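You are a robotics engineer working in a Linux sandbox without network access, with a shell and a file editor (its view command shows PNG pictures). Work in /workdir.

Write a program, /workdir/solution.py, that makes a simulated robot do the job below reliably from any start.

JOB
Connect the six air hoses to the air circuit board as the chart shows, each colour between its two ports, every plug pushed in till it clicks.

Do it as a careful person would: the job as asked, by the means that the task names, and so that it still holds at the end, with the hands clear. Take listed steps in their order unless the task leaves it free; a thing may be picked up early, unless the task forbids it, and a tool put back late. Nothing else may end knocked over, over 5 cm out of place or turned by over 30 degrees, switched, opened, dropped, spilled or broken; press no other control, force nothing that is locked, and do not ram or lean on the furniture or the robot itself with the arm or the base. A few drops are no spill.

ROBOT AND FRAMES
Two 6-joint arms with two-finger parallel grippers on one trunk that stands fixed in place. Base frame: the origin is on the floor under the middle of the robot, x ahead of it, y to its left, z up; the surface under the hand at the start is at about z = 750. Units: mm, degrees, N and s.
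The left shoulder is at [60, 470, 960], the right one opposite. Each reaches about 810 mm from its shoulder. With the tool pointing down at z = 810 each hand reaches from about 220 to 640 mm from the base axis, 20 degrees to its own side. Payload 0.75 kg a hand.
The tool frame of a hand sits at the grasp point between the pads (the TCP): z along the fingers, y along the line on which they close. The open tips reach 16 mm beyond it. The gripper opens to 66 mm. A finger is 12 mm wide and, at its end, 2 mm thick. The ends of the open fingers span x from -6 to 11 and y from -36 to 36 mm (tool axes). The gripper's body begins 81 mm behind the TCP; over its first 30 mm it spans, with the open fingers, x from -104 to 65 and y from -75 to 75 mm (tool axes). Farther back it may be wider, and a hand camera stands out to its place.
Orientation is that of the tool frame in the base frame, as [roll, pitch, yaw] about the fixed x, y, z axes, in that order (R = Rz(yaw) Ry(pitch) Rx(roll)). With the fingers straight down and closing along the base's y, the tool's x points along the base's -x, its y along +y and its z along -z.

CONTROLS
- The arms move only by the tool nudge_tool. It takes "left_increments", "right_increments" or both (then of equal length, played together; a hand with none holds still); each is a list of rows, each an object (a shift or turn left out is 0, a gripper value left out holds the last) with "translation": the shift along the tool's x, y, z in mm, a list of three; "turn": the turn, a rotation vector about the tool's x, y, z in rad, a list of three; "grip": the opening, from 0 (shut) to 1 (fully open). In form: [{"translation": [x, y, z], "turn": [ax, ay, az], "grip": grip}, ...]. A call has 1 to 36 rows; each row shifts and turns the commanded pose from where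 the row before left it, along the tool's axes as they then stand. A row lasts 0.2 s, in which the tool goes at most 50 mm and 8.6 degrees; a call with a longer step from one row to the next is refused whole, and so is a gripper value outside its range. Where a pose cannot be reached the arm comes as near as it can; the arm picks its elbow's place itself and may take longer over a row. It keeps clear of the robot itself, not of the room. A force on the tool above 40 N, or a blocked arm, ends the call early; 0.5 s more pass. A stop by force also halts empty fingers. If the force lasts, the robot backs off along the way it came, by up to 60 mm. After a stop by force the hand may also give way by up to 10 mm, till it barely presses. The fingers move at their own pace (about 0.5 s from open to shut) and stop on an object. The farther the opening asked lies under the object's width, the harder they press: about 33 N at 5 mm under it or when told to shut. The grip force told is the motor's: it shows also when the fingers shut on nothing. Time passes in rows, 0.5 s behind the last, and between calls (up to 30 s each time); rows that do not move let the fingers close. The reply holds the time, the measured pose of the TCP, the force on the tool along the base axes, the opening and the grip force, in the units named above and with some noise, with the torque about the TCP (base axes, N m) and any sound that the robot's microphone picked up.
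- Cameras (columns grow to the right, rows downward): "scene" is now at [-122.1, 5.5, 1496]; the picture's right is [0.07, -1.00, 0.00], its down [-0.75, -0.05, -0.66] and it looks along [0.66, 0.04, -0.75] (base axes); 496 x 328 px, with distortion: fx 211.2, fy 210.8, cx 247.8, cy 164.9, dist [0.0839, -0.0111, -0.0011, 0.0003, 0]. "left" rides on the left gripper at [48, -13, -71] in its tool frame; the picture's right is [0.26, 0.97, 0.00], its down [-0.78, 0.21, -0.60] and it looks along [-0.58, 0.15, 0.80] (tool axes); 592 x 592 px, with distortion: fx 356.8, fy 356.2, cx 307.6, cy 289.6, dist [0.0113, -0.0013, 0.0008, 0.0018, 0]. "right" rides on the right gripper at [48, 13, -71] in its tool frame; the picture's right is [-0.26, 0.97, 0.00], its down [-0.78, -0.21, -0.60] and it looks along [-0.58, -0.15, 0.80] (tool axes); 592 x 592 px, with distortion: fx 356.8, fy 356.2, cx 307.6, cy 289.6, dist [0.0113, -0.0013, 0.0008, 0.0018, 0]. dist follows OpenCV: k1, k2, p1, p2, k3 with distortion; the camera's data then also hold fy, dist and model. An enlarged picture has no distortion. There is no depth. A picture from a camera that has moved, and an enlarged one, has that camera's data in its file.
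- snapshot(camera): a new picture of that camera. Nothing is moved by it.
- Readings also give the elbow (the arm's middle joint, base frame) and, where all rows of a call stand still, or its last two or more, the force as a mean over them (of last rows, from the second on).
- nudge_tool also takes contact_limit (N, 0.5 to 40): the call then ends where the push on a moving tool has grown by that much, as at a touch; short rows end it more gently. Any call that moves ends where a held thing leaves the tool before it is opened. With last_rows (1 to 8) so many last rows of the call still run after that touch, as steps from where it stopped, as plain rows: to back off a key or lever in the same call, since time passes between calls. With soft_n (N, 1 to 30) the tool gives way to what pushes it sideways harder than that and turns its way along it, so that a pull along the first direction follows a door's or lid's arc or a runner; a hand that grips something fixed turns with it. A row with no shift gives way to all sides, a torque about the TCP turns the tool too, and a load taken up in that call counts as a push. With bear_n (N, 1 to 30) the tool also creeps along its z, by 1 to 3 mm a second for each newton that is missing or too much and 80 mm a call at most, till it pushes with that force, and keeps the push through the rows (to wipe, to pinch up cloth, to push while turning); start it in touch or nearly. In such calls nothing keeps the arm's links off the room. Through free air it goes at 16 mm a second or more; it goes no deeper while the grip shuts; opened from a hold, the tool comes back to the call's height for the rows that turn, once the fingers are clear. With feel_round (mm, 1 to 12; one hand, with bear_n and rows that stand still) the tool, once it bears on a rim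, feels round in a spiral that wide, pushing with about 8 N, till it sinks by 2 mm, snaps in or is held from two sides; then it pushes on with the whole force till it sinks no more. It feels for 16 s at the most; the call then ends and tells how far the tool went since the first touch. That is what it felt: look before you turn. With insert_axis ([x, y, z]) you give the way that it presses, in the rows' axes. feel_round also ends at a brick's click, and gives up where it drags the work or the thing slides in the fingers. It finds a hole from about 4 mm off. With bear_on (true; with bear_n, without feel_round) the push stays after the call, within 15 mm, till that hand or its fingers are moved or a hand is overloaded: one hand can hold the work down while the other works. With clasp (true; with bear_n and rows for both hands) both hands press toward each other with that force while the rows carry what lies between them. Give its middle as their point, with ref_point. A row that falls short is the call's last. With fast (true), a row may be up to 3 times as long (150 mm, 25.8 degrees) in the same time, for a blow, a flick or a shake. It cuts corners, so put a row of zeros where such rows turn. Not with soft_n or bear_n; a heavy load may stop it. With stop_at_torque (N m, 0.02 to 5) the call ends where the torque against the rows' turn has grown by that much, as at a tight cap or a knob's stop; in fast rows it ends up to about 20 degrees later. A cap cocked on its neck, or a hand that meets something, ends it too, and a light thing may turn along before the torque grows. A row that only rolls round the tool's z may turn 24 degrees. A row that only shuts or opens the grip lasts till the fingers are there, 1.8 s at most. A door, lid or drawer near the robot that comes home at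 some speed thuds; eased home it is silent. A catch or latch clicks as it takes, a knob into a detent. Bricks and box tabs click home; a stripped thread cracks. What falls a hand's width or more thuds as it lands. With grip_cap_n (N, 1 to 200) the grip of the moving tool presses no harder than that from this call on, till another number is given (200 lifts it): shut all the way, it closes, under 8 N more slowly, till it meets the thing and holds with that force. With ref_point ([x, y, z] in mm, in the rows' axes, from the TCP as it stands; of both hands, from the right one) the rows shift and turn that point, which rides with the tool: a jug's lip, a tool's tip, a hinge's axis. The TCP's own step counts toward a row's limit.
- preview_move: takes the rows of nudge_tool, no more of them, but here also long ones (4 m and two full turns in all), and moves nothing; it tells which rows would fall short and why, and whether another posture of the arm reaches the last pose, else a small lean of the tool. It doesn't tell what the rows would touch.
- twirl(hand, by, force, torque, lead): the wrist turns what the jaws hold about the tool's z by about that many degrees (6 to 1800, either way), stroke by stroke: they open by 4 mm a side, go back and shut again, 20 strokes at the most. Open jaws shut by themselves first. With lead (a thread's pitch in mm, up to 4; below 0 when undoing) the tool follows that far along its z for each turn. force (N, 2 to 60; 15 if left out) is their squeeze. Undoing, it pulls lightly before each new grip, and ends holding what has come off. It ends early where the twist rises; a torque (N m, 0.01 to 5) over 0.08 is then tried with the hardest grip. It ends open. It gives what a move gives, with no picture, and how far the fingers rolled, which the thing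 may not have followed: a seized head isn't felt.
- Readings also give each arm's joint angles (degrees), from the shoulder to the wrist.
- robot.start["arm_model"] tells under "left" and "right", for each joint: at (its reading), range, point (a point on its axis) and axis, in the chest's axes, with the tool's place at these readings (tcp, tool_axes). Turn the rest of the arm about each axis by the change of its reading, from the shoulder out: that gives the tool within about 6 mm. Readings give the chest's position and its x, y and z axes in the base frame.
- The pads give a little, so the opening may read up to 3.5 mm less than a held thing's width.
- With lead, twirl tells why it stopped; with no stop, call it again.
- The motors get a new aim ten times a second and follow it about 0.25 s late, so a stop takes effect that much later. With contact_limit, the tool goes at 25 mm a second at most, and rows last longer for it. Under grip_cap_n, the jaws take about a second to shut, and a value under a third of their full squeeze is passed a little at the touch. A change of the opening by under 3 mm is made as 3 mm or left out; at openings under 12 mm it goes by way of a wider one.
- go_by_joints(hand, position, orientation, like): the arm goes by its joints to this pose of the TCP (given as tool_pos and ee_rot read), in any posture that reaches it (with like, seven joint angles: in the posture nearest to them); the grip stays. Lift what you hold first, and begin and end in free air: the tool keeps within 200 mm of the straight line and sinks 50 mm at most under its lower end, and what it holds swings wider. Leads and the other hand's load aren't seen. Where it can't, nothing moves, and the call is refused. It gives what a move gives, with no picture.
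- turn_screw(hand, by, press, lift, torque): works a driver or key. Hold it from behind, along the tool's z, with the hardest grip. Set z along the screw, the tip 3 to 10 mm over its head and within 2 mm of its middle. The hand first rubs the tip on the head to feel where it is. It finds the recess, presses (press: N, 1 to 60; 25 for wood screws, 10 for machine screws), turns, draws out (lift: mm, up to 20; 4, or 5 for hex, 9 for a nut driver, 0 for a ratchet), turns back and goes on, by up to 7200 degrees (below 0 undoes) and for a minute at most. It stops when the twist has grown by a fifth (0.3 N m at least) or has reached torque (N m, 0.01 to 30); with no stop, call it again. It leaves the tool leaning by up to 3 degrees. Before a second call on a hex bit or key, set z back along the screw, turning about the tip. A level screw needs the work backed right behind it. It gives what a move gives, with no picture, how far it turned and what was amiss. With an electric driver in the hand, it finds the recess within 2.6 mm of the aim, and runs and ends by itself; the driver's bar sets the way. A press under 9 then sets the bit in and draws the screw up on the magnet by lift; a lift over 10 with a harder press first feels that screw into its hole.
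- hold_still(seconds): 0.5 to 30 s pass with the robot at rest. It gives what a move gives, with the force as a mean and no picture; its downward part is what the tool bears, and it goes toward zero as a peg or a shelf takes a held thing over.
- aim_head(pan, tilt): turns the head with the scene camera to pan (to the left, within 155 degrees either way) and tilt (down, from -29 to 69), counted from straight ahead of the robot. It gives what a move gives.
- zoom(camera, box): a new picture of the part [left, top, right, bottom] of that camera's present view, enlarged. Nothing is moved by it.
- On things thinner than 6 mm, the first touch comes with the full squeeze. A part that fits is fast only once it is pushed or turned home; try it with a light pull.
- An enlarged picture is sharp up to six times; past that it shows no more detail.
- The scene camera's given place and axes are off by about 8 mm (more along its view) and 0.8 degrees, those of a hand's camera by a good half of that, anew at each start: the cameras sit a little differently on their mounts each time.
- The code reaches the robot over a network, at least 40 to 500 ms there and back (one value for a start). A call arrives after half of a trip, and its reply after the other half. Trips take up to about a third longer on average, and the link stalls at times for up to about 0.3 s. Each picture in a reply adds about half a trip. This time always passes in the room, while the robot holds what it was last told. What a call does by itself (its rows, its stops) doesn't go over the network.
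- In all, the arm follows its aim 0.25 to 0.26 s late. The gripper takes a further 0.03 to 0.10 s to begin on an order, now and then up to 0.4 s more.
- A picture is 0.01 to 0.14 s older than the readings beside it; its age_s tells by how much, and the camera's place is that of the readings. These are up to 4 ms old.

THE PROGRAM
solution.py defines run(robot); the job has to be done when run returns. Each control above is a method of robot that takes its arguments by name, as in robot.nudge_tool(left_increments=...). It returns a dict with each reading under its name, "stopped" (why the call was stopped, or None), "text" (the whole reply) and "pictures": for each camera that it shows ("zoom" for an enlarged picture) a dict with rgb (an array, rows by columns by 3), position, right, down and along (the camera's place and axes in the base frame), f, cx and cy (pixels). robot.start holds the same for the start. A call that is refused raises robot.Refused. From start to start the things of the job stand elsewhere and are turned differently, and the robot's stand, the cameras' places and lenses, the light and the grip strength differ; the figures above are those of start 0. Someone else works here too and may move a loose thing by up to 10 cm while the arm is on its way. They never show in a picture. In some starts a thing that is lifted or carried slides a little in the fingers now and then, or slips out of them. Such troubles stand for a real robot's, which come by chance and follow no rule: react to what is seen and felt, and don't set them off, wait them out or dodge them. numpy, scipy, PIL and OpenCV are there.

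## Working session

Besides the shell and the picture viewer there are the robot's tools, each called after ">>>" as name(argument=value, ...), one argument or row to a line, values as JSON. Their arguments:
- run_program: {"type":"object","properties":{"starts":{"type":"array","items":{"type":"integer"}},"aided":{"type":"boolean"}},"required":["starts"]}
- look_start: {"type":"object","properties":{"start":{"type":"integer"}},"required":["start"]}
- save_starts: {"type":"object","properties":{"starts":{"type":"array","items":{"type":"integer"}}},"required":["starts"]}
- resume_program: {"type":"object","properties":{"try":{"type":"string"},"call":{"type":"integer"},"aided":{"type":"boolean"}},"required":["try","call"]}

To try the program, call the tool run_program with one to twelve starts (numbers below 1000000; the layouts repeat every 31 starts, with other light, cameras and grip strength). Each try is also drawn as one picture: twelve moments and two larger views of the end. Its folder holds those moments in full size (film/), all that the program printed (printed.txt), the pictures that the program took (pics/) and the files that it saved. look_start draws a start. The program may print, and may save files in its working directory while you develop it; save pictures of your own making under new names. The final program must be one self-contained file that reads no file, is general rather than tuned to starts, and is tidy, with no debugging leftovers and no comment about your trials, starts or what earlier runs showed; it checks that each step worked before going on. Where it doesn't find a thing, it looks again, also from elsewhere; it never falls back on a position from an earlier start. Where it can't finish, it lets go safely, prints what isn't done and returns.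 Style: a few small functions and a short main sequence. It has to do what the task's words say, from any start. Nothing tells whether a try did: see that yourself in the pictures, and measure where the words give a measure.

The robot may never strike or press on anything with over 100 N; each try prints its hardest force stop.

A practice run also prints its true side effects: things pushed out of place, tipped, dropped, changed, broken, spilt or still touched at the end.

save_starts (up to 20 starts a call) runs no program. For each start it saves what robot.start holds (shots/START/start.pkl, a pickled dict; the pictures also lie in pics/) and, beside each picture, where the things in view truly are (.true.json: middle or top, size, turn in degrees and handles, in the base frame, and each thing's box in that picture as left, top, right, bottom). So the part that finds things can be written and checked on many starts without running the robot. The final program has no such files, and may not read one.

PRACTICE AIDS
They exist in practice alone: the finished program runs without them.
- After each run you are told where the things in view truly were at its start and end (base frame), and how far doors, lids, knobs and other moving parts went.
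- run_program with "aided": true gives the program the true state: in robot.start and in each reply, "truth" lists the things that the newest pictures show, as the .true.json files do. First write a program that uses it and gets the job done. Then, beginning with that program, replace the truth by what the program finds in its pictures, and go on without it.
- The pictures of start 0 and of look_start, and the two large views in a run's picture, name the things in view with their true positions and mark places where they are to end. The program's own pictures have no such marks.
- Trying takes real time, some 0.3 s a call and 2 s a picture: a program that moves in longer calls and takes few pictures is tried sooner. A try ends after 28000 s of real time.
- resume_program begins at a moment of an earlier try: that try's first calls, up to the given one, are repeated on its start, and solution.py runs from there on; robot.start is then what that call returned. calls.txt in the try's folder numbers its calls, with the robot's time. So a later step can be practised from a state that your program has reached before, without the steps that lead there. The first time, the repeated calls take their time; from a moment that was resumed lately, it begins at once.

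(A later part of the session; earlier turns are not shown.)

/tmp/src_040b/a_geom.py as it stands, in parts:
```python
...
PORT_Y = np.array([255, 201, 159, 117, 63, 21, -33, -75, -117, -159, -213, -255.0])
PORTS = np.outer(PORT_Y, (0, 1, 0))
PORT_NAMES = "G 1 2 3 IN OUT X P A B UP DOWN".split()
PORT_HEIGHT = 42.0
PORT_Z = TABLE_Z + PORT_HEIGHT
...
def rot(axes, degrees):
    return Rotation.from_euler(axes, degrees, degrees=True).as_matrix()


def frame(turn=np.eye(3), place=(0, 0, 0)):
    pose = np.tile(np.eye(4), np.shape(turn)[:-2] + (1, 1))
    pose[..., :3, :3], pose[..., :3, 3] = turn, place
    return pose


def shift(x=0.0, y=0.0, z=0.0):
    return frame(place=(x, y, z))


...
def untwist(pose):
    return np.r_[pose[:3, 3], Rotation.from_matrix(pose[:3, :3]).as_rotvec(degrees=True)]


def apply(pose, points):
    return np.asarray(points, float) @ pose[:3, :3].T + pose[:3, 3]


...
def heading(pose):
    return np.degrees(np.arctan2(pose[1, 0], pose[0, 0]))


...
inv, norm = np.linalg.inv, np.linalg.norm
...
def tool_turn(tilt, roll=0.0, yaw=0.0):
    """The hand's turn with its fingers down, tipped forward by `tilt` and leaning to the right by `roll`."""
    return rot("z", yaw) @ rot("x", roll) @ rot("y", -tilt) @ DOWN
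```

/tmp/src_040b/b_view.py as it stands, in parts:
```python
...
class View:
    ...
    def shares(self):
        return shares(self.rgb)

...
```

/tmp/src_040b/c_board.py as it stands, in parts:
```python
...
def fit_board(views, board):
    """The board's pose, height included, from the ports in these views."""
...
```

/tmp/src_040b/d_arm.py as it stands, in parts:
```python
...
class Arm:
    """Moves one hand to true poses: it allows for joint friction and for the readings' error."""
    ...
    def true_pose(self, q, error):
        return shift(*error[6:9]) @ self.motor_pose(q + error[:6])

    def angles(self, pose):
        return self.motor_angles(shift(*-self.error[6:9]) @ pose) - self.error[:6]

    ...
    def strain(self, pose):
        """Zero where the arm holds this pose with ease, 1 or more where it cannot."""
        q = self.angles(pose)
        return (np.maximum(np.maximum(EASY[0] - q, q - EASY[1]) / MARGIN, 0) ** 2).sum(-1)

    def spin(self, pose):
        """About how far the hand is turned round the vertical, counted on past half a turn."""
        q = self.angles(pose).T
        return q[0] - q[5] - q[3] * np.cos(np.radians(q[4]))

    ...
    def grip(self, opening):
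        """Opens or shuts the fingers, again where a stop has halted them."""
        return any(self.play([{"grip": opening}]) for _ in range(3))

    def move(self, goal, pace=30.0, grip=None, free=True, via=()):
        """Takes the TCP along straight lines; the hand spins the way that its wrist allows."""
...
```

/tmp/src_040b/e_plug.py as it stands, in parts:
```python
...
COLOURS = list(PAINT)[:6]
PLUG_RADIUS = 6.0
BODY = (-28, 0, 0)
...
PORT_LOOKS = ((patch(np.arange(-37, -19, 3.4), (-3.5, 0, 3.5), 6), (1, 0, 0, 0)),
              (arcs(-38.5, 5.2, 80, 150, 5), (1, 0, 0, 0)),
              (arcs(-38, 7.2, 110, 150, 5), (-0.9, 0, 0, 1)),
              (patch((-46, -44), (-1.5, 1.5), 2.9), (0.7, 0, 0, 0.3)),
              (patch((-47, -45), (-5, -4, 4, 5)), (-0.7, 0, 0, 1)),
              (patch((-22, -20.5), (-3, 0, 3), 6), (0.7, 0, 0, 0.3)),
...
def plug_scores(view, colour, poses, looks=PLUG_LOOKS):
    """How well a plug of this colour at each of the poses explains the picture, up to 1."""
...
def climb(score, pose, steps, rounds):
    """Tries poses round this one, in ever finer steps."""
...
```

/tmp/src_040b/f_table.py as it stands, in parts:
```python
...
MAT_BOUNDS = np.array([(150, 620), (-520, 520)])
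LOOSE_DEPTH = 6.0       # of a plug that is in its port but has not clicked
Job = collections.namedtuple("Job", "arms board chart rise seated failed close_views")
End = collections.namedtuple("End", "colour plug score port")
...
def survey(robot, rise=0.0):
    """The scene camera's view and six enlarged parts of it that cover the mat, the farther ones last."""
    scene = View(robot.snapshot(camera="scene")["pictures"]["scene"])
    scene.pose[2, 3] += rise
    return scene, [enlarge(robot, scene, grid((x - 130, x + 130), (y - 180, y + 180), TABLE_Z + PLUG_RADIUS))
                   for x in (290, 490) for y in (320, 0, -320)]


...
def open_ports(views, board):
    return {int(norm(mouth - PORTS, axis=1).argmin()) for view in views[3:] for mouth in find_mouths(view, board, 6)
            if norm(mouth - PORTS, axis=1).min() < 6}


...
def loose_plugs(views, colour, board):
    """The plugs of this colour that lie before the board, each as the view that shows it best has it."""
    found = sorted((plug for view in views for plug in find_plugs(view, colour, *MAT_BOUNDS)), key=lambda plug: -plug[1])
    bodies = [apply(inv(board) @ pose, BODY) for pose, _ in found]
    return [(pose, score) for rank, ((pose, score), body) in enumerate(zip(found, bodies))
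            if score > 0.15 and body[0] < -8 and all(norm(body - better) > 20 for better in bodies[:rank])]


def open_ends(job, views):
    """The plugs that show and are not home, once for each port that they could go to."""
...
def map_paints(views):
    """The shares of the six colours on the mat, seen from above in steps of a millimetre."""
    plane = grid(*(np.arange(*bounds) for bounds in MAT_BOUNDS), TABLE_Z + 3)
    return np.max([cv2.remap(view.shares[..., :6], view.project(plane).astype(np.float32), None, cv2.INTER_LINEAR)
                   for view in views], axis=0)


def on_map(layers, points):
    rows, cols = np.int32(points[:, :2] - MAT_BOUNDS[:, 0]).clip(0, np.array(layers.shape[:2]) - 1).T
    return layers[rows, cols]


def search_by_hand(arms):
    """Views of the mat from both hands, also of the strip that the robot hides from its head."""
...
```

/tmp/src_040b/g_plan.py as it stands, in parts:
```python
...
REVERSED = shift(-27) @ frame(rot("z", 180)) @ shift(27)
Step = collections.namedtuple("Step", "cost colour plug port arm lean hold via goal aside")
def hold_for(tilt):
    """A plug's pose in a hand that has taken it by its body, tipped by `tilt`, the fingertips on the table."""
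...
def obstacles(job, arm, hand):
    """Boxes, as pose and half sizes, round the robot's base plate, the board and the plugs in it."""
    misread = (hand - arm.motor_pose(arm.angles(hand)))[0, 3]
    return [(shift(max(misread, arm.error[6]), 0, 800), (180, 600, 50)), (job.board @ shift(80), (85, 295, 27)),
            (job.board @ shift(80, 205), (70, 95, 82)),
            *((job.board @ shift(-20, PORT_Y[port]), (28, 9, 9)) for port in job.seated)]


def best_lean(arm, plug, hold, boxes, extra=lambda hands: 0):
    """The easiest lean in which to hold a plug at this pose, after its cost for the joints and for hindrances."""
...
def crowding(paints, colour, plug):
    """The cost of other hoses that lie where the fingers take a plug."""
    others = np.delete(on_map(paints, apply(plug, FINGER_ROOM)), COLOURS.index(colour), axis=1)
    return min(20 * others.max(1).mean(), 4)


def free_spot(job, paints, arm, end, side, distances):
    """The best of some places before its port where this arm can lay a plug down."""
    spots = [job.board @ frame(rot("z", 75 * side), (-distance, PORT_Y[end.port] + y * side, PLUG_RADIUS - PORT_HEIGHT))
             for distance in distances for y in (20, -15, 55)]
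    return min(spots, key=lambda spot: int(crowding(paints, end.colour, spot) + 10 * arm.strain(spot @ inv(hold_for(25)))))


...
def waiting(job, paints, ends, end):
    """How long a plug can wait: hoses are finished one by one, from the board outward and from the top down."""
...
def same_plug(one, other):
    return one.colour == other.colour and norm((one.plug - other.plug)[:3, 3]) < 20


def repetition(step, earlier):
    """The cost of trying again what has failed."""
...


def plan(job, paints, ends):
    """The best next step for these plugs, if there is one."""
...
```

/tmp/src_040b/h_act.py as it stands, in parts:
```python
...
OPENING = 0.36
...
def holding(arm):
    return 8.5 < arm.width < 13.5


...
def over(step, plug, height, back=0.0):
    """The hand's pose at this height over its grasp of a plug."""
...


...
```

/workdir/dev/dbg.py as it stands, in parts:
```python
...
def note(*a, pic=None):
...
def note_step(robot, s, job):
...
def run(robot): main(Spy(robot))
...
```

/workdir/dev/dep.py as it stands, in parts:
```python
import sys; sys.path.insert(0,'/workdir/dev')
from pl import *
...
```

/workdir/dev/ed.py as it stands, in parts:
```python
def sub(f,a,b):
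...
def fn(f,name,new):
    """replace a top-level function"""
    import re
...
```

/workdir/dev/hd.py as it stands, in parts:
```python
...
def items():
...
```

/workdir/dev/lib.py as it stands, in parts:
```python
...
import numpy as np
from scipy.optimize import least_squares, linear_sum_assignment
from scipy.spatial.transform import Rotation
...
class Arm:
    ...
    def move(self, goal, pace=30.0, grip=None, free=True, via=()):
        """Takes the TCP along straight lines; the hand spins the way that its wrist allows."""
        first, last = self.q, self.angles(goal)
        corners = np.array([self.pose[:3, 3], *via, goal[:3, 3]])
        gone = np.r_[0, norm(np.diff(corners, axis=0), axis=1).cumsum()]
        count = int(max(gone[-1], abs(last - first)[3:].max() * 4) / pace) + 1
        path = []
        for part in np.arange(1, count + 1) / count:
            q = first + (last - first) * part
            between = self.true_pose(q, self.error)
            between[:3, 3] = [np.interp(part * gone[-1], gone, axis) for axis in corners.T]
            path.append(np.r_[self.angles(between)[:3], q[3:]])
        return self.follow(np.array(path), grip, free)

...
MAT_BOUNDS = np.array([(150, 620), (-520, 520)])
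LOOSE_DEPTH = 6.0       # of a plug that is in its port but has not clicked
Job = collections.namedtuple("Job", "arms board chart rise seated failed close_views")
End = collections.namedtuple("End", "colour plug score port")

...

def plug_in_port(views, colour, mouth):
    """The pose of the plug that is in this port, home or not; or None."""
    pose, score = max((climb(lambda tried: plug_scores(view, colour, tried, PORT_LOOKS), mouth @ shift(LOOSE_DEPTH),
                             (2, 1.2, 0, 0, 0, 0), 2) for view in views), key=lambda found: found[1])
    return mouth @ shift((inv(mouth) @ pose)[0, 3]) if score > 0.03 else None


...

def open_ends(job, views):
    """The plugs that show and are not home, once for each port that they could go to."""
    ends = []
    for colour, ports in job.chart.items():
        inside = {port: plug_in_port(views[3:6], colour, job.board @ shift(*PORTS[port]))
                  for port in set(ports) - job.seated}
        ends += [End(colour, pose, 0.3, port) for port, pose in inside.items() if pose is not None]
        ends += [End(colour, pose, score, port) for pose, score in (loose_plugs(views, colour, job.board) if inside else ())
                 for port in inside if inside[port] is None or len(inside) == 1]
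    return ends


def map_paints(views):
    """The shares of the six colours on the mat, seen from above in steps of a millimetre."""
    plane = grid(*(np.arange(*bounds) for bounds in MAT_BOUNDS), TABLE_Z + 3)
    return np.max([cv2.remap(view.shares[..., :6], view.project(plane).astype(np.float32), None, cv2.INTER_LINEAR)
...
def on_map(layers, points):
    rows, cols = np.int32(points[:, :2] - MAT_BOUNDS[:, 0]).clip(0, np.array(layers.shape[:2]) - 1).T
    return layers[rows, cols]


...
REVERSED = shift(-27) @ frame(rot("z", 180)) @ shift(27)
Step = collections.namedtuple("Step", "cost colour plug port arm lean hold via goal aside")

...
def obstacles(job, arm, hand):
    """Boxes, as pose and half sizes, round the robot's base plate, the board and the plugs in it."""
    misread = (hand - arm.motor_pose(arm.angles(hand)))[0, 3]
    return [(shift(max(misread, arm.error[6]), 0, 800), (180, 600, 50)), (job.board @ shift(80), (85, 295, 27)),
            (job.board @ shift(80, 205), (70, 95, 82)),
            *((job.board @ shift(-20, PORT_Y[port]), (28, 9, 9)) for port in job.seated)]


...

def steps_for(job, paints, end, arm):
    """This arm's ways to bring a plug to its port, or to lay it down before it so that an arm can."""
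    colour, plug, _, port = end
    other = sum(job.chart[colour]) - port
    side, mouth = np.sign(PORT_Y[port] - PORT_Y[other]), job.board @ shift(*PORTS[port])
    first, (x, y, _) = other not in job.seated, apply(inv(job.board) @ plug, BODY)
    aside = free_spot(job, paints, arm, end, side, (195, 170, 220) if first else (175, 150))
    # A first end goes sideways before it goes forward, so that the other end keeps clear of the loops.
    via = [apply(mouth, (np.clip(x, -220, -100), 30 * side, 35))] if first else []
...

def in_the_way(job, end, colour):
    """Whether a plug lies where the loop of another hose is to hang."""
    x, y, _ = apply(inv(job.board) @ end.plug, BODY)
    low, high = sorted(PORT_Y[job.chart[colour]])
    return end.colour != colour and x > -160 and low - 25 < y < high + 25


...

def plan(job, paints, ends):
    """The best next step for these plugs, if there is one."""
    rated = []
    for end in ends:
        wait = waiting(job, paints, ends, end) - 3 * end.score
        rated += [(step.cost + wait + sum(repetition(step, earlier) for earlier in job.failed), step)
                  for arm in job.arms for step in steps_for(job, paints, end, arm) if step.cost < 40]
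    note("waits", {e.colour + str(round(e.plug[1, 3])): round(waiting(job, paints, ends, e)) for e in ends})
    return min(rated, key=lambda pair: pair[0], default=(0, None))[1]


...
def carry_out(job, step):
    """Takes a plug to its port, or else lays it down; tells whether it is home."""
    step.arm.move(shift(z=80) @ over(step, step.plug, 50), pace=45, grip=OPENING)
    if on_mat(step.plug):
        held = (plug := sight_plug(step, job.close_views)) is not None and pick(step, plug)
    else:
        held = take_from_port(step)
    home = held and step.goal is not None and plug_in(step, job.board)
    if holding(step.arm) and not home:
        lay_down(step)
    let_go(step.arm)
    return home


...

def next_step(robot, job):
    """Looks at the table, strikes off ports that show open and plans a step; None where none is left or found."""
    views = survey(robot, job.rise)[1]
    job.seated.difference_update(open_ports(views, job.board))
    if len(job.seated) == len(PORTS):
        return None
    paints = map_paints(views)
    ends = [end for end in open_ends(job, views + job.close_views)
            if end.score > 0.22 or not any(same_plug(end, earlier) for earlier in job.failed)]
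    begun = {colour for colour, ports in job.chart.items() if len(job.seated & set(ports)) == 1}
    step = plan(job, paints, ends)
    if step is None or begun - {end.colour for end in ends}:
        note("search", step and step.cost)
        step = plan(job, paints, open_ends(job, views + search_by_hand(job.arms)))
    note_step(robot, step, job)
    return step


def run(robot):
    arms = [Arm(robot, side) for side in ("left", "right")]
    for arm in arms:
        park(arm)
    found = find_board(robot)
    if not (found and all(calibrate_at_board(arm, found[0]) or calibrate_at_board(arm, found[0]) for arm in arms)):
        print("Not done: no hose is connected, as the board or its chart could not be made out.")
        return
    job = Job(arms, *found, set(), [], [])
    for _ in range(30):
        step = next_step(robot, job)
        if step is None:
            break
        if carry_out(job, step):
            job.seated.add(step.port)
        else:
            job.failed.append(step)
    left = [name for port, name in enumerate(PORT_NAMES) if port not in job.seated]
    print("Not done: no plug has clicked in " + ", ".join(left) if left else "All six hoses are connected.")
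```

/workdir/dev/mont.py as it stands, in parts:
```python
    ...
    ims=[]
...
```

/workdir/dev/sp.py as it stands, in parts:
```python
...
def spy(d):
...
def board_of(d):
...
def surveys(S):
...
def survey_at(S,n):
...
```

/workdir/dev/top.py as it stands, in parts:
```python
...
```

```bash
cd /workdir && cat dev/ed.py dev/mk.sh && cat > /tmp/e.py <<'E'
import sys; sys.path.insert(0,'/workdir/dev')
from ed import *
sub('a_geom','from scipy.optimize','from scipy.ndimage import maximum_filter1d\nfrom scipy.optimize')
sub('d_arm','''            q = first + (last - first) * part
            between = self.true_pose(q, self.error)
            between[:3, 3] = [np.interp(part * gone[-1], gone, axis) for axis in corners.T]
            path.append(np.r_[self.angles(between)[:3], q[3:]])
''','''            q, place = first + (last - first) * part, [np.interp(part * gone[-1], gone, axis) for axis in corners.T]
            for _ in range(3):
                q[:3] = self.angles(frame(self.true_pose(q, self.error)[:3, :3], place))[:3]
            path.append(q)
''')
sub('f_table','''LOOSE_DEPTH = 6.0       # of a plug that is in its port but has not clicked
''','''LOOSE_DEPTH = 8.0       # of a plug that is in its port but has not clicked; one that has is 5 mm deeper
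''')
sub('f_table','"colour plug score port")','"colour plug score port loose")')
fn('f_table','plug_in_port','''def depth_in_port(views, board, colour, port):
    """How deep a plug of this colour is in a port; None where none shows."""
    mouth = board @ shift(*PORTS[port])
    pose, score = max((climb(lambda tried: plug_scores(view, colour, tried, PORT_LOOKS), mouth @ shift(LOOSE_DEPTH),
                             (2.5, 1.2, 0, 0, 0, 0), 2) for view in views[3:6]), key=lambda found: found[1])
    return (inv(mouth) @ pose)[0, 3] if score > 0.08 else None
''')
fn('f_table','open_ends','''def open_ends(job, views):
    """Strikes off ports whose plugs are out again; gives the plugs that are not home, once for each possible port."""
    ends, empty = [], open_ports(views[:6], job.board)
    for colour, ports in job.chart.items():
        depths = {port: depth_in_port(views, job.board, colour, port) for port in ports}
        job.seated.difference_update(port for port in ports if port in empty or (depths[port] or 99) < LOOSE_DEPTH + 2)
        wanted = [port for port in ports if port not in job.seated]
        ends += [End(colour, job.board @ shift(depths[port], PORT_Y[port]), 0.3, port, False)
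                 for port in wanted if depths[port]]
        loose = empty >= set(ports) and not any(depths.values())
        ends += [End(colour, pose, score, port, loose)
                 for pose, score in (loose_plugs(views, colour, job.board) if wanted else ())
                 for port in wanted if not depths[port] or len(wanted) == 1]
    return ends
''')
sub('g_plan','"cost colour plug port arm lean hold via goal aside")','"cost colour plug port arm lean hold hover via goal aside")')
sub('g_plan','''(job.board @ shift(-20, PORT_Y[port]), (28, 9, 9))''','''(job.board @ shift(-35, PORT_Y[port]), (43, 12, 12))''')
fn('g_plan','steps_for','''def hose_length(ports):
    return 243 + 0.86 * np.ptp(PORT_Y[ports])


def laying(job, paints, arm, end, side):
    """How a loose hose is laid before its port: the cost, where the hand lets it hang, and its way down from there."""
    mouth, length, ways = job.board @ shift(*PORTS[end.port]), hose_length(job.chart[end.colour]), []
    for x, y in itertools.product((-200, -180, -220), (-100, -70, -40, -10)):
        rest = length - 15 + y
        belly = (rest ** 2 - x ** 2) / (2 * rest)
        tail = mouth @ frame(rot("z", -100 * side), (x, y * side, PLUG_RADIUS - PORT_HEIGHT))
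        hover = mouth @ frame(tool_turn(55), (x + 35, y * side, length - 30))
        via = apply(mouth, [(x + 35, y * side, length - 90), (x + 60, belly * side, length - 95 - belly + y)])
        outside = max(abs(PORT_Y[end.port] + side * np.array([y, belly]))) - 280
        cost = crowding(paints, end.colour, tail) + 10 * arm.strain(hover) + max(outside, 0) / 10 + max(belly, 0) / 60
        ways.append((cost, hover, via))
    return min(ways, key=lambda way: way[0])


def steps_for(job, paints, end, arm):
    """This arm's ways to bring a plug to its port, or to lay it down before it so that an arm can."""
    colour, plug, _, port, loose = end
    other = sum(job.chart[colour]) - port
    side, mouth = np.sign(PORT_Y[port] - PORT_Y[other]), job.board @ shift(*PORTS[port])
    first = other not in job.seated
    aside = free_spot(job, paints, arm, end, side, (195, 170, 220) if first else (175, 150))
    # A loose hose is lifted clear of the mat, so that its other end sweeps no other hose off the table.
    at_tail, hover, via = laying(job, paints, arm, end, side) if loose else (0, None, [])
    # How far a second plug is to turn, give or take half a turn; any other turn would put a twist in the hose.
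    usual = 110 if side * ((inv(job.board) @ plug)[1, 3] - PORT_Y[other]) > 0 else 190
    ways = ((mouth, np.eye(4), at_tail), (aside, np.eye(4), 10), (aside, REVERSED, 11))
    for tilt, (goal, flip, cost) in itertools.product((15, 25, 35), ways):
        if goal is aside and abs(untwist(inv(plug) @ goal)).max() < 25:
            continue
        hold = hold_for(tilt) @ flip
        boxes = obstacles(job, arm, plug @ inv(hold))
        straight = arm.spin(goal @ inv(hold)) - heading(inv(mouth) @ goal)

        def twisting(hands):
            return 25 * (not first) * (abs(side * (arm.spin(hands) - straight) - usual) > 190)
        at_plug, lean = best_lean(arm, plug, hold, boxes, twisting)
        at_goal, goal_lean = best_lean(arm, goal, hold, boxes)
        cost += at_plug + at_goal + abs(tilt - 25) / 20 + crowding(paints, colour, plug)
        if first:
            later, _ = best_lean(job.arms[int(side < 0)], job.board @ shift(*PORTS[other]), hold_for(25), boxes)
            cost += min(later, 4)
        if goal is mouth:
            yield Step(cost, colour, plug, port, arm, lean, hold, hover, via, mouth @ goal_lean, aside)
        else:
            yield Step(cost, colour, plug, port, arm, lean, hold, None, [], None, aside @ goal_lean)
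''')
fn('g_plan','in_the_way','''def lying_over(paints, colour, start, stop):
    """The colours that show on the way along a hose that runs roughly straight between two points."""
    along = np.linspace(start, stop, int(norm(stop - start)) + 2)
    across = np.outer(np.arange(-45, 46), np.cross(stop - start, (0, 0, 1)) / (norm(stop - start) + 1e-6))
    strip = on_map(paints, along[:, None] + across)
    gains = strip[..., COLOURS.index(colour)] + 0.1 * strip.max(-1)
    forth, back = (list(itertools.accumulate(rows, lambda best, row: row + maximum_filter1d(best, 3)))
                   for rows in (gains, gains[::-1]))
    seen = strip[range(len(strip)), np.argmax(np.add(forth, back[::-1]), axis=1)]
    return {other for other, shares in zip(COLOURS, seen.T) if other != colour and shares.max() > 0.6}
''')
fn('g_plan','waiting','''def waiting(job, paints, ends, colour):
    """How long a hose can wait: hoses are finished one by one, from the board outward and from the top down."""
    loose = {end.colour for end in ends if end.loose}
    if colour not in loose:
        return 0
    plugs = [end.plug for end in ends if end.colour == colour]
    start = apply(plugs[0], BODY)
    stop = next((apply(plug, BODY) for plug in plugs if plug is not plugs[0]),
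                apply(plugs[0], (28 - hose_length(job.chart[colour]), 0, 0)))
    gap = -apply(inv(job.board), [start, stop])[:, 0].max()
    return 15 + gap / 6 + 25 * bool(loose & lying_over(paints, colour, start, stop))
''')
fn('g_plan','plan','''def plan(job, paints, ends):
    """The best next step for these plugs, if there is one."""
    waits = {colour: waiting(job, paints, ends, colour) for colour in COLOURS}
    rated = [(step.cost + waits[end.colour] - 3 * end.score + sum(repetition(step, old) for old in job.failed), step)
             for end in ends for arm in job.arms for step in steps_for(job, paints, end, arm) if step.cost < 40]
    note("waits", {c: round(w) for c, w in waits.items() if w})
    return min(rated, key=lambda pair: pair[0], default=(0, None))[1]
''')
sub('f_table','''    rows, cols = np.int32(points[:, :2] - MAT_BOUNDS[:, 0]).clip(0, np.array(layers.shape[:2]) - 1).T
    return layers[rows, cols]''','''    cells = np.int32(points[..., :2] - MAT_BOUNDS[:, 0]).clip(0, np.array(layers.shape[:2]) - 1)
    return layers[cells[..., 0], cells[..., 1]]''')
fn('h_act','pick','''def sink(step, plug, heights, pace):
    """Lowers the hand over a plug, height by height; tells whether it did so without coming to rest on something."""
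    for height in heights:
        step.arm.move(over(step, plug, height), pace=pace, free=height > 10)
        if (step.arm.pose - over(step, plug, height))[2, 3] > np.clip(height + 5, 3, 6):
            note("down", height, (inv(over(step, plug, 0) @ step.hold) @ step.arm.pose @ step.hold)[:3, 3], step.arm.reply[step.arm.side + "_force"])
            return False
    return True


def pick(step, plug):
    """Takes a plug from the mat; the fingers come down shut, so that no hose gets between them."""
    arm, plug = step.arm, plug @ shift(-2)
    arm.move(over(step, plug, 45), grip=0)
    if not (sink(step, plug, (35, 28), 15) and arm.grip(OPENING + 0.006 * abs(heading(step.lean)))
            and sink(step, plug, (20, 12), 4)):
        return False
    sink(step, plug, range(6, -15, -4), 3)
    if (arm.pose - over(step, plug, 0))[2, 3] > 8:
        return False
    arm.move(shift(z=-1) @ arm.pose, free=False)
    arm.grip(0)
    note("width", arm.width)
    for place in ((14, 0), (22, 20), (75, 20)) if holding(arm) else ():      # backward, from under other hoses
        arm.move(over(step, plug, *place), pace=15)
    return holding(arm)
''')
sub('h_act','''    home = held and step.goal''','''    if held and step.hover is not None:
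        step.arm.move(step.hover, pace=20)
        peek(step.arm)
    home = held and step.goal''')
fn('i_job','next_step','''def next_step(robot, job):
    """Looks at the table and plans a step; None where none is left or found."""
    views = survey(robot, job.rise)[1]
    ends = [end for end in open_ends(job, views + job.close_views)
            if end.score > 0.22 or not any(same_plug(end, earlier) for earlier in job.failed)]
    if len(job.seated) == len(PORTS):
        return None
    paints = map_paints(views)
    begun = {colour for colour, ports in job.chart.items() if len(job.seated & set(ports)) == 1}
    step = plan(job, paints, ends)
    if step is None or begun - {end.colour for end in ends}:
        note("search", step and step.cost)
        step = plan(job, paints, open_ends(job, views + search_by_hand(job.arms)))
    note_step(robot, step, job)
    return step
''')
sub('i_job','''    for _ in range(30):
        step = next_step(robot, job)
        if step is None:
            break
''','''    for count in itertools.count():
        step = next_step(robot, job)
        if step is None or count == MOST_STEPS:
            break
''')
sub('i_job','''def next_step''','''MOST_STEPS = 36


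def next_step''')
E
python3 /tmp/e.py; cat > dev/peek.py <<'E'
def peek(arm):
    for k in range(2):
        arm.robot.snapshot(camera="scene", peek=1)
        arm.robot.hold_still(seconds=0.5)
E
grep -n "def call" -A2 dev/dbg.py
```

```text
def sub(f,a,b):
    f='/workdir/src/'+f if '/' not in f else f
    s=open(f).read(); assert s.count(a)==1,(f,a,s.count(a)); open(f,'w').write(s.replace(a,b))
def fn(f,name,new):
    """replace a top-level function"""
    import re
    f='/workdir/src/'+f; s=open(f).read()
    m=re.search(r'^def %s\(.*?(?=^\S|\Z)'%name,s[:],re.S|re.M) 
    i=s.index('def %s('%name); j=re.search(r'\n\n\n|\Z',s[i:]).start()+i
    open(f,'w').write((s[:i]+new.strip('\n')+s[j:]).rstrip('\n')+'\n')
#!/bin/bash
# mk.sh [experiment]: build solution.py from src (and an experiment that overrides run)
cd /workdir; cat src/*.py > solution.py; cp solution.py dev/lib.py
for f in "$@"; do cat $f >> solution.py; done
python3 -m py_compile solution.py
41:        def call(**kw):
42-            self.n += 1; CALL[0] = self.n
43-            if self.n < len(self.old):Traceback (most recent call last):
  File "/tmp/e.py", line 3, in <module>
    sub('a_geom','from scipy.optimize','from scipy.ndimage import maximum_filter1d\nfrom scipy.optimize')
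    ~~~^^^^^^^^^^^^^^^^^^^^^^^^^^^^^^^^^^^^^^^^^^^^^^^^^^^^^^^^^^^^^^^^^^^^^^^^^^^^^^^^^^^^^^^^^^^^^^^^^^
  File "/workdir/dev/ed.py", line 3, in sub
    s=open(f).read(); assert s.count(a)==1,(f,a,s.count(a)); open(f,'w').write(s.replace(a,b))
      ~~~~^^^
FileNotFoundError: [Errno 2] No such file or directory: '/workdir/src/a_geom'
```

```bash
cd /workdir && sed -i "s#f='/workdir/src/'+f if#f='/workdir/src/'+f.replace('.py','')+'.py' if#; s#f='/workdir/src/'+f; s=#f='/workdir/src/'+f.replace('.py','')+'.py'; s=#" dev/ed.py && python3 /tmp/e.py; cat > dev/peek.py <<'E'
def peek(arm):
    for k in range(2):
        arm.robot.zoom(camera="scene", box=[120, 0, 380, 260])
    note("peek")
E
dev/mk.sh dev/dbg.py dev/peek.py; cat > dev/pl.py <<'E'
"""offline planner on recorded surveys: pl.py run[:call] ..."""
import sys,time; sys.path.insert(0,'/workdir/dev')
from sp import *
CH={'black':[0,1],'yellow':[2,4],'blue':[3,7],'green':[5,6],'red':[8,11],'orange':[9,10]}
class R: pass
def setup(d):
    S=spy(d);r=R();r.start=dict(S[0][2],pictures={k:dict(p,rgb=cv2.imdecode(p['rgb'],1)) for k,p in S[0][2]['pictures'].items()})
    B=fit_board(survey_at(S,surveys(S)[0])[1][3:],board_of(d));rise=PORT_Z-B[2,3]
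    arms=[Arm(r,s) for s in ('left','right')]
    L=[l for l in open('/workdir/runs/%s/notes.txt'%d) if re.match(r'\s+#\d+ \[',l)]
    for a,l in zip(arms,L): a.error=np.array(l.split('[')[1].split(']')[0].split(),float)
    return S,shift(z=rise)@B,arms,rise
def views_at(S,n,rise):
    sc,vs=survey_at(S,n)
    for v in vs: v.pose[:3,3]=sc.pose[:3,3]+(0,0,rise)
    return vs
if __name__=='__main__':
  for d in sys.argv[1:]:
    d,_,k=d.partition(':')
    S,B,arms,rise=setup(d)
    for n in ([max(x for x in surveys(S) if x<=int(k))] if k else surveys(S)[1:]):
        vs=views_at(S,n,rise)
        E=open_ports(vs,B)
        seated={p for c in CH for p in CH[c] if p not in E and depth_in_port(vs,B,c,p)}
        job=Job(arms,B,CH,0,seated,[],[]);W=[]
        lib.note=lambda *a:W.append(a[1]);t=time.time()
        s=plan(job,map_paints(vs),open_ends(job,vs))
        roll=lambda m: round(np.degrees(np.arctan2(m[2,1],m[2,2])))
        print(d,n,'%.1fs'%(time.time()-t),len(seated),s and '%s %s %s %.1f %s %d roll %d skew %d %s %s'%(s.colour,PORT_NAMES[s.port],s.arm.side,s.cost,apply(inv(B)@s.plug,BODY)[:2],heading(s.plug),roll(s.lean),heading(s.lean),'RELAY'+' REV'*int(s.hold[0,0]>0) if s.goal is None else roll(s.goal),apply(inv(B),s.via)[:,:2].ravel().round() if len(s.via) else ''),' '.join('%s%d'%(c[:3],w) for c,w in W[0].items()))
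E
python3 dev/pl.py $(for d in runs/038_* runs/039_start{20,26,5} runs/040_*; do echo ${d#runs/}:45; done)
```

```text
038_start0 32 8.4s 0 black G left 0.1 [-49.5  94.2] -58 roll 0 skew 0 0 [-145.  155. -120.  249.] bla23 yel52 blu40 gre69 red48 ora55
038_start1 32 9.2s 0 yellow 2 left 3.9 [-75.2 293. ] 85 roll 0 skew 0 0 [-185.   89. -160.  179.] bla43 yel28 blu34 gre66 red44 ora53
038_start10 32 8.7s 0 blue P right 11.8 [ -24.8 -261. ] -78 roll 10 skew 0 10 [-185.  -65. -160. -203.] bla42 yel57 blu19 gre54 red78 ora56
038_start12 32 8.1s 0 blue P right 7.1 [ -40.6 -169.6] -84 roll 0 skew 0 0 [-185.   -5. -160. -162.] bla35 yel57 blu22 gre51 red62 ora62
038_start15 32 7.9s 0 yellow 2 left 1.3 [-93.8 296.2] 102 roll 0 skew 0 0  bla41 blu28 gre44 red74 ora75
038_start27 32 8.8s 0 black G left 0.0 [-185.1   43.3] -94 roll 0 skew 0 0  blu20 gre53 red49 ora61
038_start28 32 8.6s 0 blue P right 8.6 [ -35.3 -172. ] -93 roll 10 skew 0 0 [-145.  -35. -120. -206.] bla41 yel29 blu18 gre77 red45 ora88
038_start8 32 8.8s 0 black G left 0.9 [-49.9  96.9] -90 roll 10 skew 0 0  yel59 blu21 gre35 red78 ora56
039_start20 34 8.1s 0 yellow 2 left 4.3 [-61.4 290.3] 88 roll 0 skew 0 0 [-165.   89. -140.  196.] bla37 yel22 blu34 gre66 red50 ora61
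039_start26 34 7.7s 0 black G left 0.0 [-153.4  257.2] 65 roll 0 skew 0 0  yel18 blu38 gre55 red74 ora58
039_start5 34 8.0s 0 yellow IN right 4.6 [-62.5 -68.2] -93 roll 0 skew 0 0 [-165.  133. -140.   26.] bla50 yel23 blu38 gre54 red44 ora88
040_start18 34 8.2s 0 blue 3 left 12.4 [-30.8 202.8] 87 roll -20 skew 0 0 [-145.  107. -120.  266.] bla45 yel30 blu17 gre53 red43 ora55
040_start2 34 8.2s 0 blue P right 1.2 [ -72.6 -212.1] -75 roll 0 skew 0 0  yel22 gre62 red44 ora42
040_start22 34 9.3s 0 blue 3 left 7.0 [-27.3  95.4] 84 roll -10 skew 0 0 [-145.   47. -120.  228.] bla43 yel29 blu18 gre56 red50 ora84
040_start23 34 7.2s 0 green OUT left 8.2 [-287.7   78.6] -105 roll 0 skew 0 -20  bla30 yel45 red24 ora58
040_start3 34 9.5s 0 green OUT left 3.0 [-127.4  334.4] 62 roll 0 skew 0 -10  bla19 red50 ora54
040_start4 34 8.6s 0 green OUT left 2.9 [-217.5  343.8] 65 roll 0 skew 0 0  bla43 yel21 blu56 red44 ora56
040_start6 34 8.8s 0 green OUT left 4.6 [-241.4  274.6] 73 roll 10 skew 0 -10  bla37 yel20 blu23 red45 ora60
040_start8 34 8.8s 0 black G left 0.9 [-50.   96.4] -90 roll 10 skew 0 0  yel59 blu21 gre35 red78 ora56
```

```bash
cd /workdir && cat > /tmp/a.py <<'E'
import sys; sys.path.insert(0,'/workdir/dev')
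from pl import *
def depth(views,colour,mouth):
    pose, score = max((climb(lambda tried: plug_scores(view, colour, tried, PORT_LOOKS), mouth @ shift(8),
                             (2.5, 1.2, 0, 0, 0, 0), 2) for view in views), key=lambda found: found[1])
    return (inv(mouth)@pose)[0,3],score
for d in sorted(glob.glob('runs/03[89]_*')+glob.glob('runs/040_*')):
    d=d[5:];S,B,arms,rise=setup(d)
    vs=views_at(S,surveys(S)[1],rise);E=open_ports(vs,B)
    r={p:depth(vs[3:],c,B@shift(*PORTS[p])) for c in CH for p in CH[c]}
    print(d,' '.join('%s%02d'%(' *'[p in E],100*r[p][1]) for p in range(12)))
E
python3 /tmp/a.py
```

```text
038_start0 *00 *00 *00 *00 *00 *00 *00 *00 *00 *00 *00 *00
038_start1 *03 *01 *00 *00 *00 *00 *00 *00 *00 *00 *00 *00
038_start10 *00 *00 *00 *00 *00 *00 *00 *00 *00 *00 *00 *00
038_start12 *01 *00 *00 *00 *00 *00 *00 *00 *00 *00 *00 *00
038_start15 *00 *00 *00 *00  00 *00 *00 *00 *00 *00 *00 *00
038_start27 *00  00  00 *00 *00 *00 *00 *00 *00 *00 *00 *00
038_start28 *00 *00 *00 *00 *00 *00 *00 *00 *00 *00 *00 *00
038_start8 *02  01 *00 *00 *00 *00 *00 *00 *00 *00 *00 *00
039_start18 *00 *00 *00 *00 *00 *00 *00 *00 *00 *00 *00 *00
039_start2  00 *00 *00 *00 *00 *00 *00 *00 *00 *00 *00 *00
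039_start20 *01 *01 *00 *00 *00 *00 *00 *00 *00 *00 *00 *00
039_start22 *00 *00 *00 *00 *00 *00 *00 *00 *00 *00 *00 *00
039_start23 *02 *02  00 *00 *00  00 *00 *00 *00 *00 *00 *00
039_start26  01  00 *00 *00 *00 *00 *00 *00 *00 *00 *00 *00
039_start5 *00 *00 *00 *00 *00 *00 *00 *00 *00 *00 *00 *00
039_start8 *03 *01 *00 *00 *00 *00 *00 *00 *00 *00 *00 *00
040_start18 *00 *00 *00 *00 *00 *00 *00 *00 *00 *00 *00 *00
040_start2  01 *00 *00  00 *00 *00 *00 *00 *00 *00 *00 *00
040_start22 *00 *00 *00 *00 *00 *00 *00 *00 *00 *00 *00 *00
040_start23 *02 *01 *00 *00 *00  00 *00  00 *00 *00 *00 *00
040_start3 *00 *01 *00  00  00  00  00 *00 *00 *00 *00 *00
040_start4 *01 *00 *00 *00 *00 *00  00 *00 *00 *00 *00 *00
040_start6 *00 *00 *00 *00 *00 *00  00 *00 *00 *00 *00 *00
040_start8 *02  01 *00 *00 *00 *00 *00 *00 *00 *00 *00 *00
```

```bash
cd /workdir && python3 - <<'E'
import sys; sys.path.insert(0,'/workdir/dev')
from ed import *
sub('f_table','loose = empty >= set(ports) and not any(depths.values())','loose = wanted == ports and not any(depths.values())')
E
dev/mk.sh dev/dbg.py dev/peek.py; python3 dev/pl.py 040_start8:45 040_start23:45 040_start3:45 040_start2:45 040_start4:45 038_start15:45 039_start26:45
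```

```text
040_start8 34 9.1s 0 black G left 1.0 [-50.   96.4] -90 roll 10 skew 0 0 [-165.  155. -140.  228.] bla21 yel59 blu21 gre35 red78 ora56
040_start23 34 7.4s 0 red DOWN right 2.6 [-176.1  -25.7] 111 roll 0 skew 0 0 [-185. -155. -160. -280.] bla30 yel45 blu17 gre53 red24 ora58
040_start3 34 10.2s 0 black G left 1.6 [-42.2 342.2] 108 roll -10 skew 0 0 [-185.  155. -160.  203.] bla19 yel20 blu31 gre36 red50 ora54
040_start2 34 9.6s 0 black G left 0.6 [-53.5 352.2] 85 roll 0 skew 0 0 [-185.  185. -160.  239.] bla24 yel47 blu27 gre87 red44 ora42
040_start4 34 8.6s 0 yellow 2 left 2.8 [-80.5 218.3] 96 roll 0 skew 0 0 [-185.   59. -160.  149.] bla43 yel21 blu56 gre51 red44 ora56
038_start15 32 8.5s 0 blue 3 left 8.3 [-76.4 158. ] 56 roll 0 skew 0 0 [-185.   47. -160.  204.] bla41 yel44 blu28 gre44 red74 ora75
039_start26 34 8.3s 0 yellow 2 left 7.0 [-44.7 259. ] 91 roll -10 skew 0 0 [-145.   59. -120.  187.] bla66 yel18 blu38 gre55 red74 ora58
```

>>> run_program(
  starts=[8,18],
  aided=true,
)

```text
start 8: the program ran to its end; ended at 1157 s after 915 calls; force stops 1, the hardest at 40 N; side effects: none; picture: runs/041_start8/film.png
truly, at the start (base frame, mm): green air hose middle [379.0, 318.0, 753.0]; green hose plug middle [317.0, 214.0, 756.0], turned -150.0 degrees; orange air hose middle [293.0, -55.0, 755.0]; orange hose plug middle [310.0, 64.0, 756.0], turned -114.0 degrees; orange hose plug middle [259.0, -171.0, 756.0], turned 179.0 degrees; red air hose middle [286.0, -20.0, 753.0]; red hose plug middle [248.0, 131.0, 756.0], turned 173.0 degrees; red hose plug middle [329.0, -170.0, 756.0], turned 162.0 degrees; black air hose middle [515.0, 252.0, 753.0]; black hose plug middle [522.0, 373.0, 756.0], turned -177.0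 degrees; black hose plug middle [508.0, 132.0, 756.0], turned -123.0 degrees; blue air hose middle [474.0, -73.0, 753.0]; blue hose plug middle [423.0, 101.0, 756.0], turned -70.0 degrees; blue hose plug middle [523.0, -247.0, 756.0], turned -166.0 degrees; yellow air hose middle [436.0, 75.0, 753.0]; yellow hose plug middle [424.0, 216.0, 756.0], turned 6.0 degrees
truly, at the end (base frame, mm): green air hose middle [481.0, 26.0, 786.0]; orange air hose middle [480.0, -151.0, 781.0]; orange hose plug middle [547.0, -174.0, 792.0], turned -91.0 degrees; orange hose plug middle [547.0, -120.0, 792.0], turned -53.0 degrees; red air hose middle [468.0, -150.0, 781.0]; red hose plug middle [547.0, -216.0, 792.0], turned 49.0 degrees; black air hose middle [480.0, 262.0, 783.0]; black hose plug middle [547.0, 296.0, 792.0], turned 107.0 degrees; blue air hose middle [367.0, -44.0, 770.0]; yellow air hose middle [471.0, 147.0, 783.0]; red sample lipstick middle [368.0, -389.0, 789.0], turned -90.0 degrees; green sample lipstick middle [340.0, -445.0, 789.0], turned -90.0 degrees; yellow sample lipstick middle [396.0, -445.0, 789.0], turned -90.0 degrees; purple sample lipstick middle [424.0, -389.0, 789.0], turned -90.0 degrees; pink sample lipstick middle [452.0, -445.0, 789.0], turned -90.0 degrees; orange sample lipstick middle [480.0, -389.0, 789.0], turned -90.0 degrees
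Not done: no plug has clicked in 3

start 18: the program ran to its end; ended at 865 s after 754 calls; force stops 1, the hardest at 40 N; side effects: none; picture: runs/041_start18/film.png
truly, at the start (base frame, mm): green air hose middle [252.0, 137.0, 753.0]; green hose plug middle [279.0, 255.0, 756.0], turned 173.0 degrees; green hose plug middle [224.0, 19.0, 756.0], turned -133.0 degrees; orange air hose middle [253.0, -144.0, 753.0]; orange hose plug middle [265.0, -23.0, 756.0], turned -17.0 degrees; orange hose plug middle [238.0, -264.0, 756.0], turned 178.0 degrees; red air hose middle [312.0, -71.0, 753.0]; red hose plug middle [284.0, 82.0, 756.0], turned -173.0 degrees; red hose plug middle [339.0, -225.0, 756.0], turned 152.0 degrees; black air hose middle [327.0, 45.0, 753.0]; black hose plug middle [330.0, 166.0, 756.0], turned -175.0 degrees; black hose plug middle [324.0, -75.0, 756.0], turned -122.0 degrees; blue air hose middle [484.0, -32.0, 753.0]; blue hose plug middle [475.0, 148.0, 756.0], turned -178.0 degrees; blue hose plug middle [493.0, -213.0, 756.0], turned -179.0 degrees; yellow air hose middle [412.0, -6.0, 753.0]
truly, at the end (base frame, mm): green air hose middle [429.0, -67.0, 786.0]; green hose plug middle [497.0, -93.0, 792.0], turned -91.0 degrees; green hose plug middle [497.0, -39.0, 792.0], turned -86.0 degrees; orange air hose middle [437.0, -255.0, 778.0]; orange hose plug middle [497.0, -274.0, 792.0], turned -61.0 degrees; orange hose plug middle [497.0, -220.0, 793.0], turned 60.0 degrees; red air hose middle [418.0, -250.0, 781.0]; red hose plug middle [497.0, -177.0, 792.0], turned 91.0 degrees; red hose plug middle [497.0, -316.0, 792.0], turned 90.0 degrees; black air hose middle [430.0, 162.0,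 785.0]; black hose plug middle [497.0, 141.0, 792.0], turned -72.0 degrees; black hose plug middle [497.0, 196.0, 792.0], turned 118.0 degrees; blue air hose middle [412.0, -45.0, 778.0]; blue hose plug middle [497.0, -136.0, 792.0], turned 90.0 degrees; blue hose plug middle [497.0, 57.0, 792.0], turned 91.0 degrees; yellow air hose middle [421.0, 49.0, 783.0]
All six hoses are connected.
```

```bash
cd /workdir; python3 dev/dg.py 041 14; python3 dev/top.py 041_start18:all
```

```text
== 041_start18 13 steps All six hoses are connected.
#40 t=39 blue 3 left cost 12.4 [479.4 127.4] 87 tilt 25 roll -20 0 seated 0 failed 0
       #43 look (([0.2, 4.9, 6. ]), 49) | #52 down -2 [-0.2 -1.5 5.3] [-17.8, 15.7, 14.4] | #54 width 10.8 | #60 peek | #63 held [0.9 -0. -3.3 0.5 0.5] 0.81 0.67
#77 t=94 yellow 2 left cost 4.1 [410.5 114.5] 87 tilt 25 roll 0 0 seated 0 failed 1
       #80 look (([1. , 1.5, 3. ]), 57) | #90 down -6 [0.2 -0.8 0.8] [0.5, -2.4, 15.6] | #92 width 10.8 | #98 peek | #101 held [-0. 0. 2.4 -3.3 0.6] 0.87 0.67 | #114 enter [-3.9 0.2 0.5] [-2.3 0. -0.6] [-2.4 -0.5 -0.6] | #127 enter [-3.5 -0. -0.3] [0.1 -0.2 -0.6] [5.3 -0.5 -0.7] | #132 push 16:0.6 18:4.4 True pull -0.1
#146 t=175 yellow IN left cost 4.4 [316.2 -68.5] -87 tilt 25 roll 0 -10 seated 1 failed 1
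       #149 look (([1.1, 0.2, 1.5]), 53) | #158 down -2 [1.9 1.4 3.8] [-2.5, 4.1, 10.1] | #160 width 10.8 | #166 held [-3.1 0.1 -3.1 1.8 0.5] 0.82 0.62 | #179 STOP the force on the tool | #180 enter [-4.4 0. -0.4] [1.3 -0.4 0.4] [5.9 -0.4 -0.8] | #186 push 16:0.2 18:4.8 True pull -0.0
== 041_start8 13 steps Not done: no plug has clicked in 3
#145 t=176 blue P right cost 9.6 [520.3 -252.6] -72 tilt 25 roll 0 10 seated 2 failed 0
       #148 look (([0.1, -1.7, -4.5]), 73) | #157 down -2 [0.4 1.2 2. ] [-8.0, -6.7, 8.3] | #159 width 11.0 | #165 peek | #168 held [-0.4 0.1 2.7 -4.5 -0.3] 0.93 0.78 | #181 enter [-4.7 -0.1 0.2] [1.6 -0.4 0.5] [5.8 -0.7 0.4] | #184 push 16:4.2 True pull -0.0 | #198 search 2.470146894454956
#222 t=270 yellow 2 left cost 2.4 [425.5 209.5] 92 tilt 25 roll 0 0 seated 3 failed 0
       #225 look (([2.1, 1. , 1.5]), 64) | #234 down -2 [-0.6 -0.6 2.3] [0.8, -1.0, 9.9] | #236 width 10.8 | #242 peek | #245 held [-1.5 0.6 5.6 -20.9 0.6] 0.62 0.43 | #259 search 3.871668349113897
#283 t=361 green OUT left cost 3.9 [443.1 414.3] 57 tilt 25 roll 0 -10 seated 3 failed 1
       #286 look (([1.3, 2. , 0. ]), 76) | #295 down -2 [0.2 -0.6 2.4] [-10.7, -0.1, 17.5] | #297 width 10.8 | #303 peek | #306 held [-0.8 0.5 -0.2 2.1 1. ] 0.71 0.59 | #319 enter [-4.7 0.5 -0.4] [1.8 1.1 0.3] [6. 0.9 0.2] | #326 push 16:0.4 18:2.2 20:4.4 True pull -0.0 | #340 search 5.225751629573518
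#364 t=469 green X left cost 5.4 [331.9 -32. ] -143 tilt 35 roll 10 -10 seated 4 failed 1
       #367 look (([0.2, 1.7, 1.5]), 43) | #376 down -2 [-0.3 1.9 4.8] [-9.1, 13.8, 12.7] | #378 width 10.8 | #384 held [-0.4 -0.2 -2.2 0.6 -0.6] 0.7 0.62 | #397 enter [-4.3 -0.5 1.2] [1.7 -0.4 0.3] [5.9 -1.1 -1. ] | #406 push 16:-0.1 18:0.8 20:5.5 True pull -0.1 | #420 search 3.0641538672833697
#444 t=582 yellow 2 left cost 3.1 [368.3 204.5] 72 tilt 25 roll 0 0 seated 5 failed 1
       #447 look (([3.4, 2.5, 1.5]), 65) | #456 down -2 [-0.2 -0. 2.7] [-2.9, 0.5, 10.8] | #458 width 10.8 | #464 peek | #467 held [-1.6 0.5 0.2 0.7 0.7] 0.74 0.59 | #480 enter [-3.2 -0.2 0.7] [1.5 1.2 1.2] [7.2 0.8 1. ] | #483 push 16:2.5 True pull -0.1 | #497 search 4.0
#521 t=682 yellow IN left cost 4.0 [318.1 55. ] -128 tilt 25 roll 0 0 seated 6 failed 1
       #524 look (([-0.1, -1.9, 0. ]), 41) | #533 down -2 [0. 1. 3.] [-3.2, 6.7, 10.5] | #535 width 11.0 | #541 held [-1.4 0.3 2.1 -3.2 0.3] 0.72 0.58 | #554 enter [-4.1 -0.2 -0.3] [1.8 0.2 0.4] [6.6 -0.8 0.3] | #557 push 16:4.1 True pull -0.2 | #571 search 2.7170820832252502
#595 t=778 orange UP right cost 2.7 [296.4 66. ] 86 tilt 25 roll 0 0 seated 7 failed 1
       #598 look (([-1.7, 1.9, -0. ]), 69) (([-2.1, 1.7, -0. ]), 70) | #608 down -6 [2.4 -1. 0.9] [-5.8, -12.3, 9.0] | #610 width 10.8 | #616 peek | #619 held [-2.2 0.3 0.2 1.6 -0.1] 0.94 0.73 | #632 enter [-4.3 0.3 -0.3] [0.3 -0.1 0.8] [5.7 -0.2 0.4] | #643 push 16:0.4 18:1.1 20:2.3 22:2.6 24:4.6 True pull -0.1 | #657 search 3.4247875213623047
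#681 t=882 orange B right cost 3.4 [355. -56.4] 129 tilt 25 roll 0 0 seated 8 failed 1
       #684 look (([-1.7, 2.2, 4.5]), 61) | #694 down -6 [0. -2.3 0.8] [-5.8, -5.8, 10.9] | #696 width 10.8 | #702 held [0. 0.4 1.2 -0.4 0.2] 0.94 0.68 | #715 enter [-4.5 0.1 0. ] [1.6 0.9 0.8] [8. 1.3 1.2] | #718 push 16:3.2 True pull -0.2 | #732 search 4.730374296799962
#756 t=974 red DOWN right cost 4.7 [327.6 -173.9] -81 tilt 25 roll 0 0 seated 9 failed 1
       #759 look (([0.6, -1. , -1.5]), 77) | #768 down -2 [-2. 1.8 0.7] [-1.5, -1.9, 8.3] | #770 width 11.0 | #776 peek | #779 held [1.4 0.4 1.2 -0.7 -0.1] 0.91 0.75 | #792 enter [-3.6 0.9 0.6] [0.9 -0. 0.9] [5.1 -0. 1.1] | #799 push 16:0.9 18:1.0 20:5.1 True pull -0.1 | #813 search 2.689563035964966
#837 t=1065 red A right cost 2.7 [306.1 -60.5] 115 tilt 25 roll 0 0 seated 10 failed 1
       #840 look (([0.1, 2.6, 4.5]), 51) (([0.4, 2.4, 4.5]), 51) | #850 down -6 [-0.2 -0.9 0.6] [-0.5, -7.7, 18.3] | #852 width 11.0 | #858 held [0.6 0.5 0.3 0.7 0.5] 0.91 0.74 | #870 STOP the force on the tool | #872 enter [-3.9 -0.4 -1.3] [3.4 0.6 0.4] [6. 0.8 -0.4] | #877 push 16:0.0 18:4.5 True pull -0.4 | #891 search None
EP
       
```

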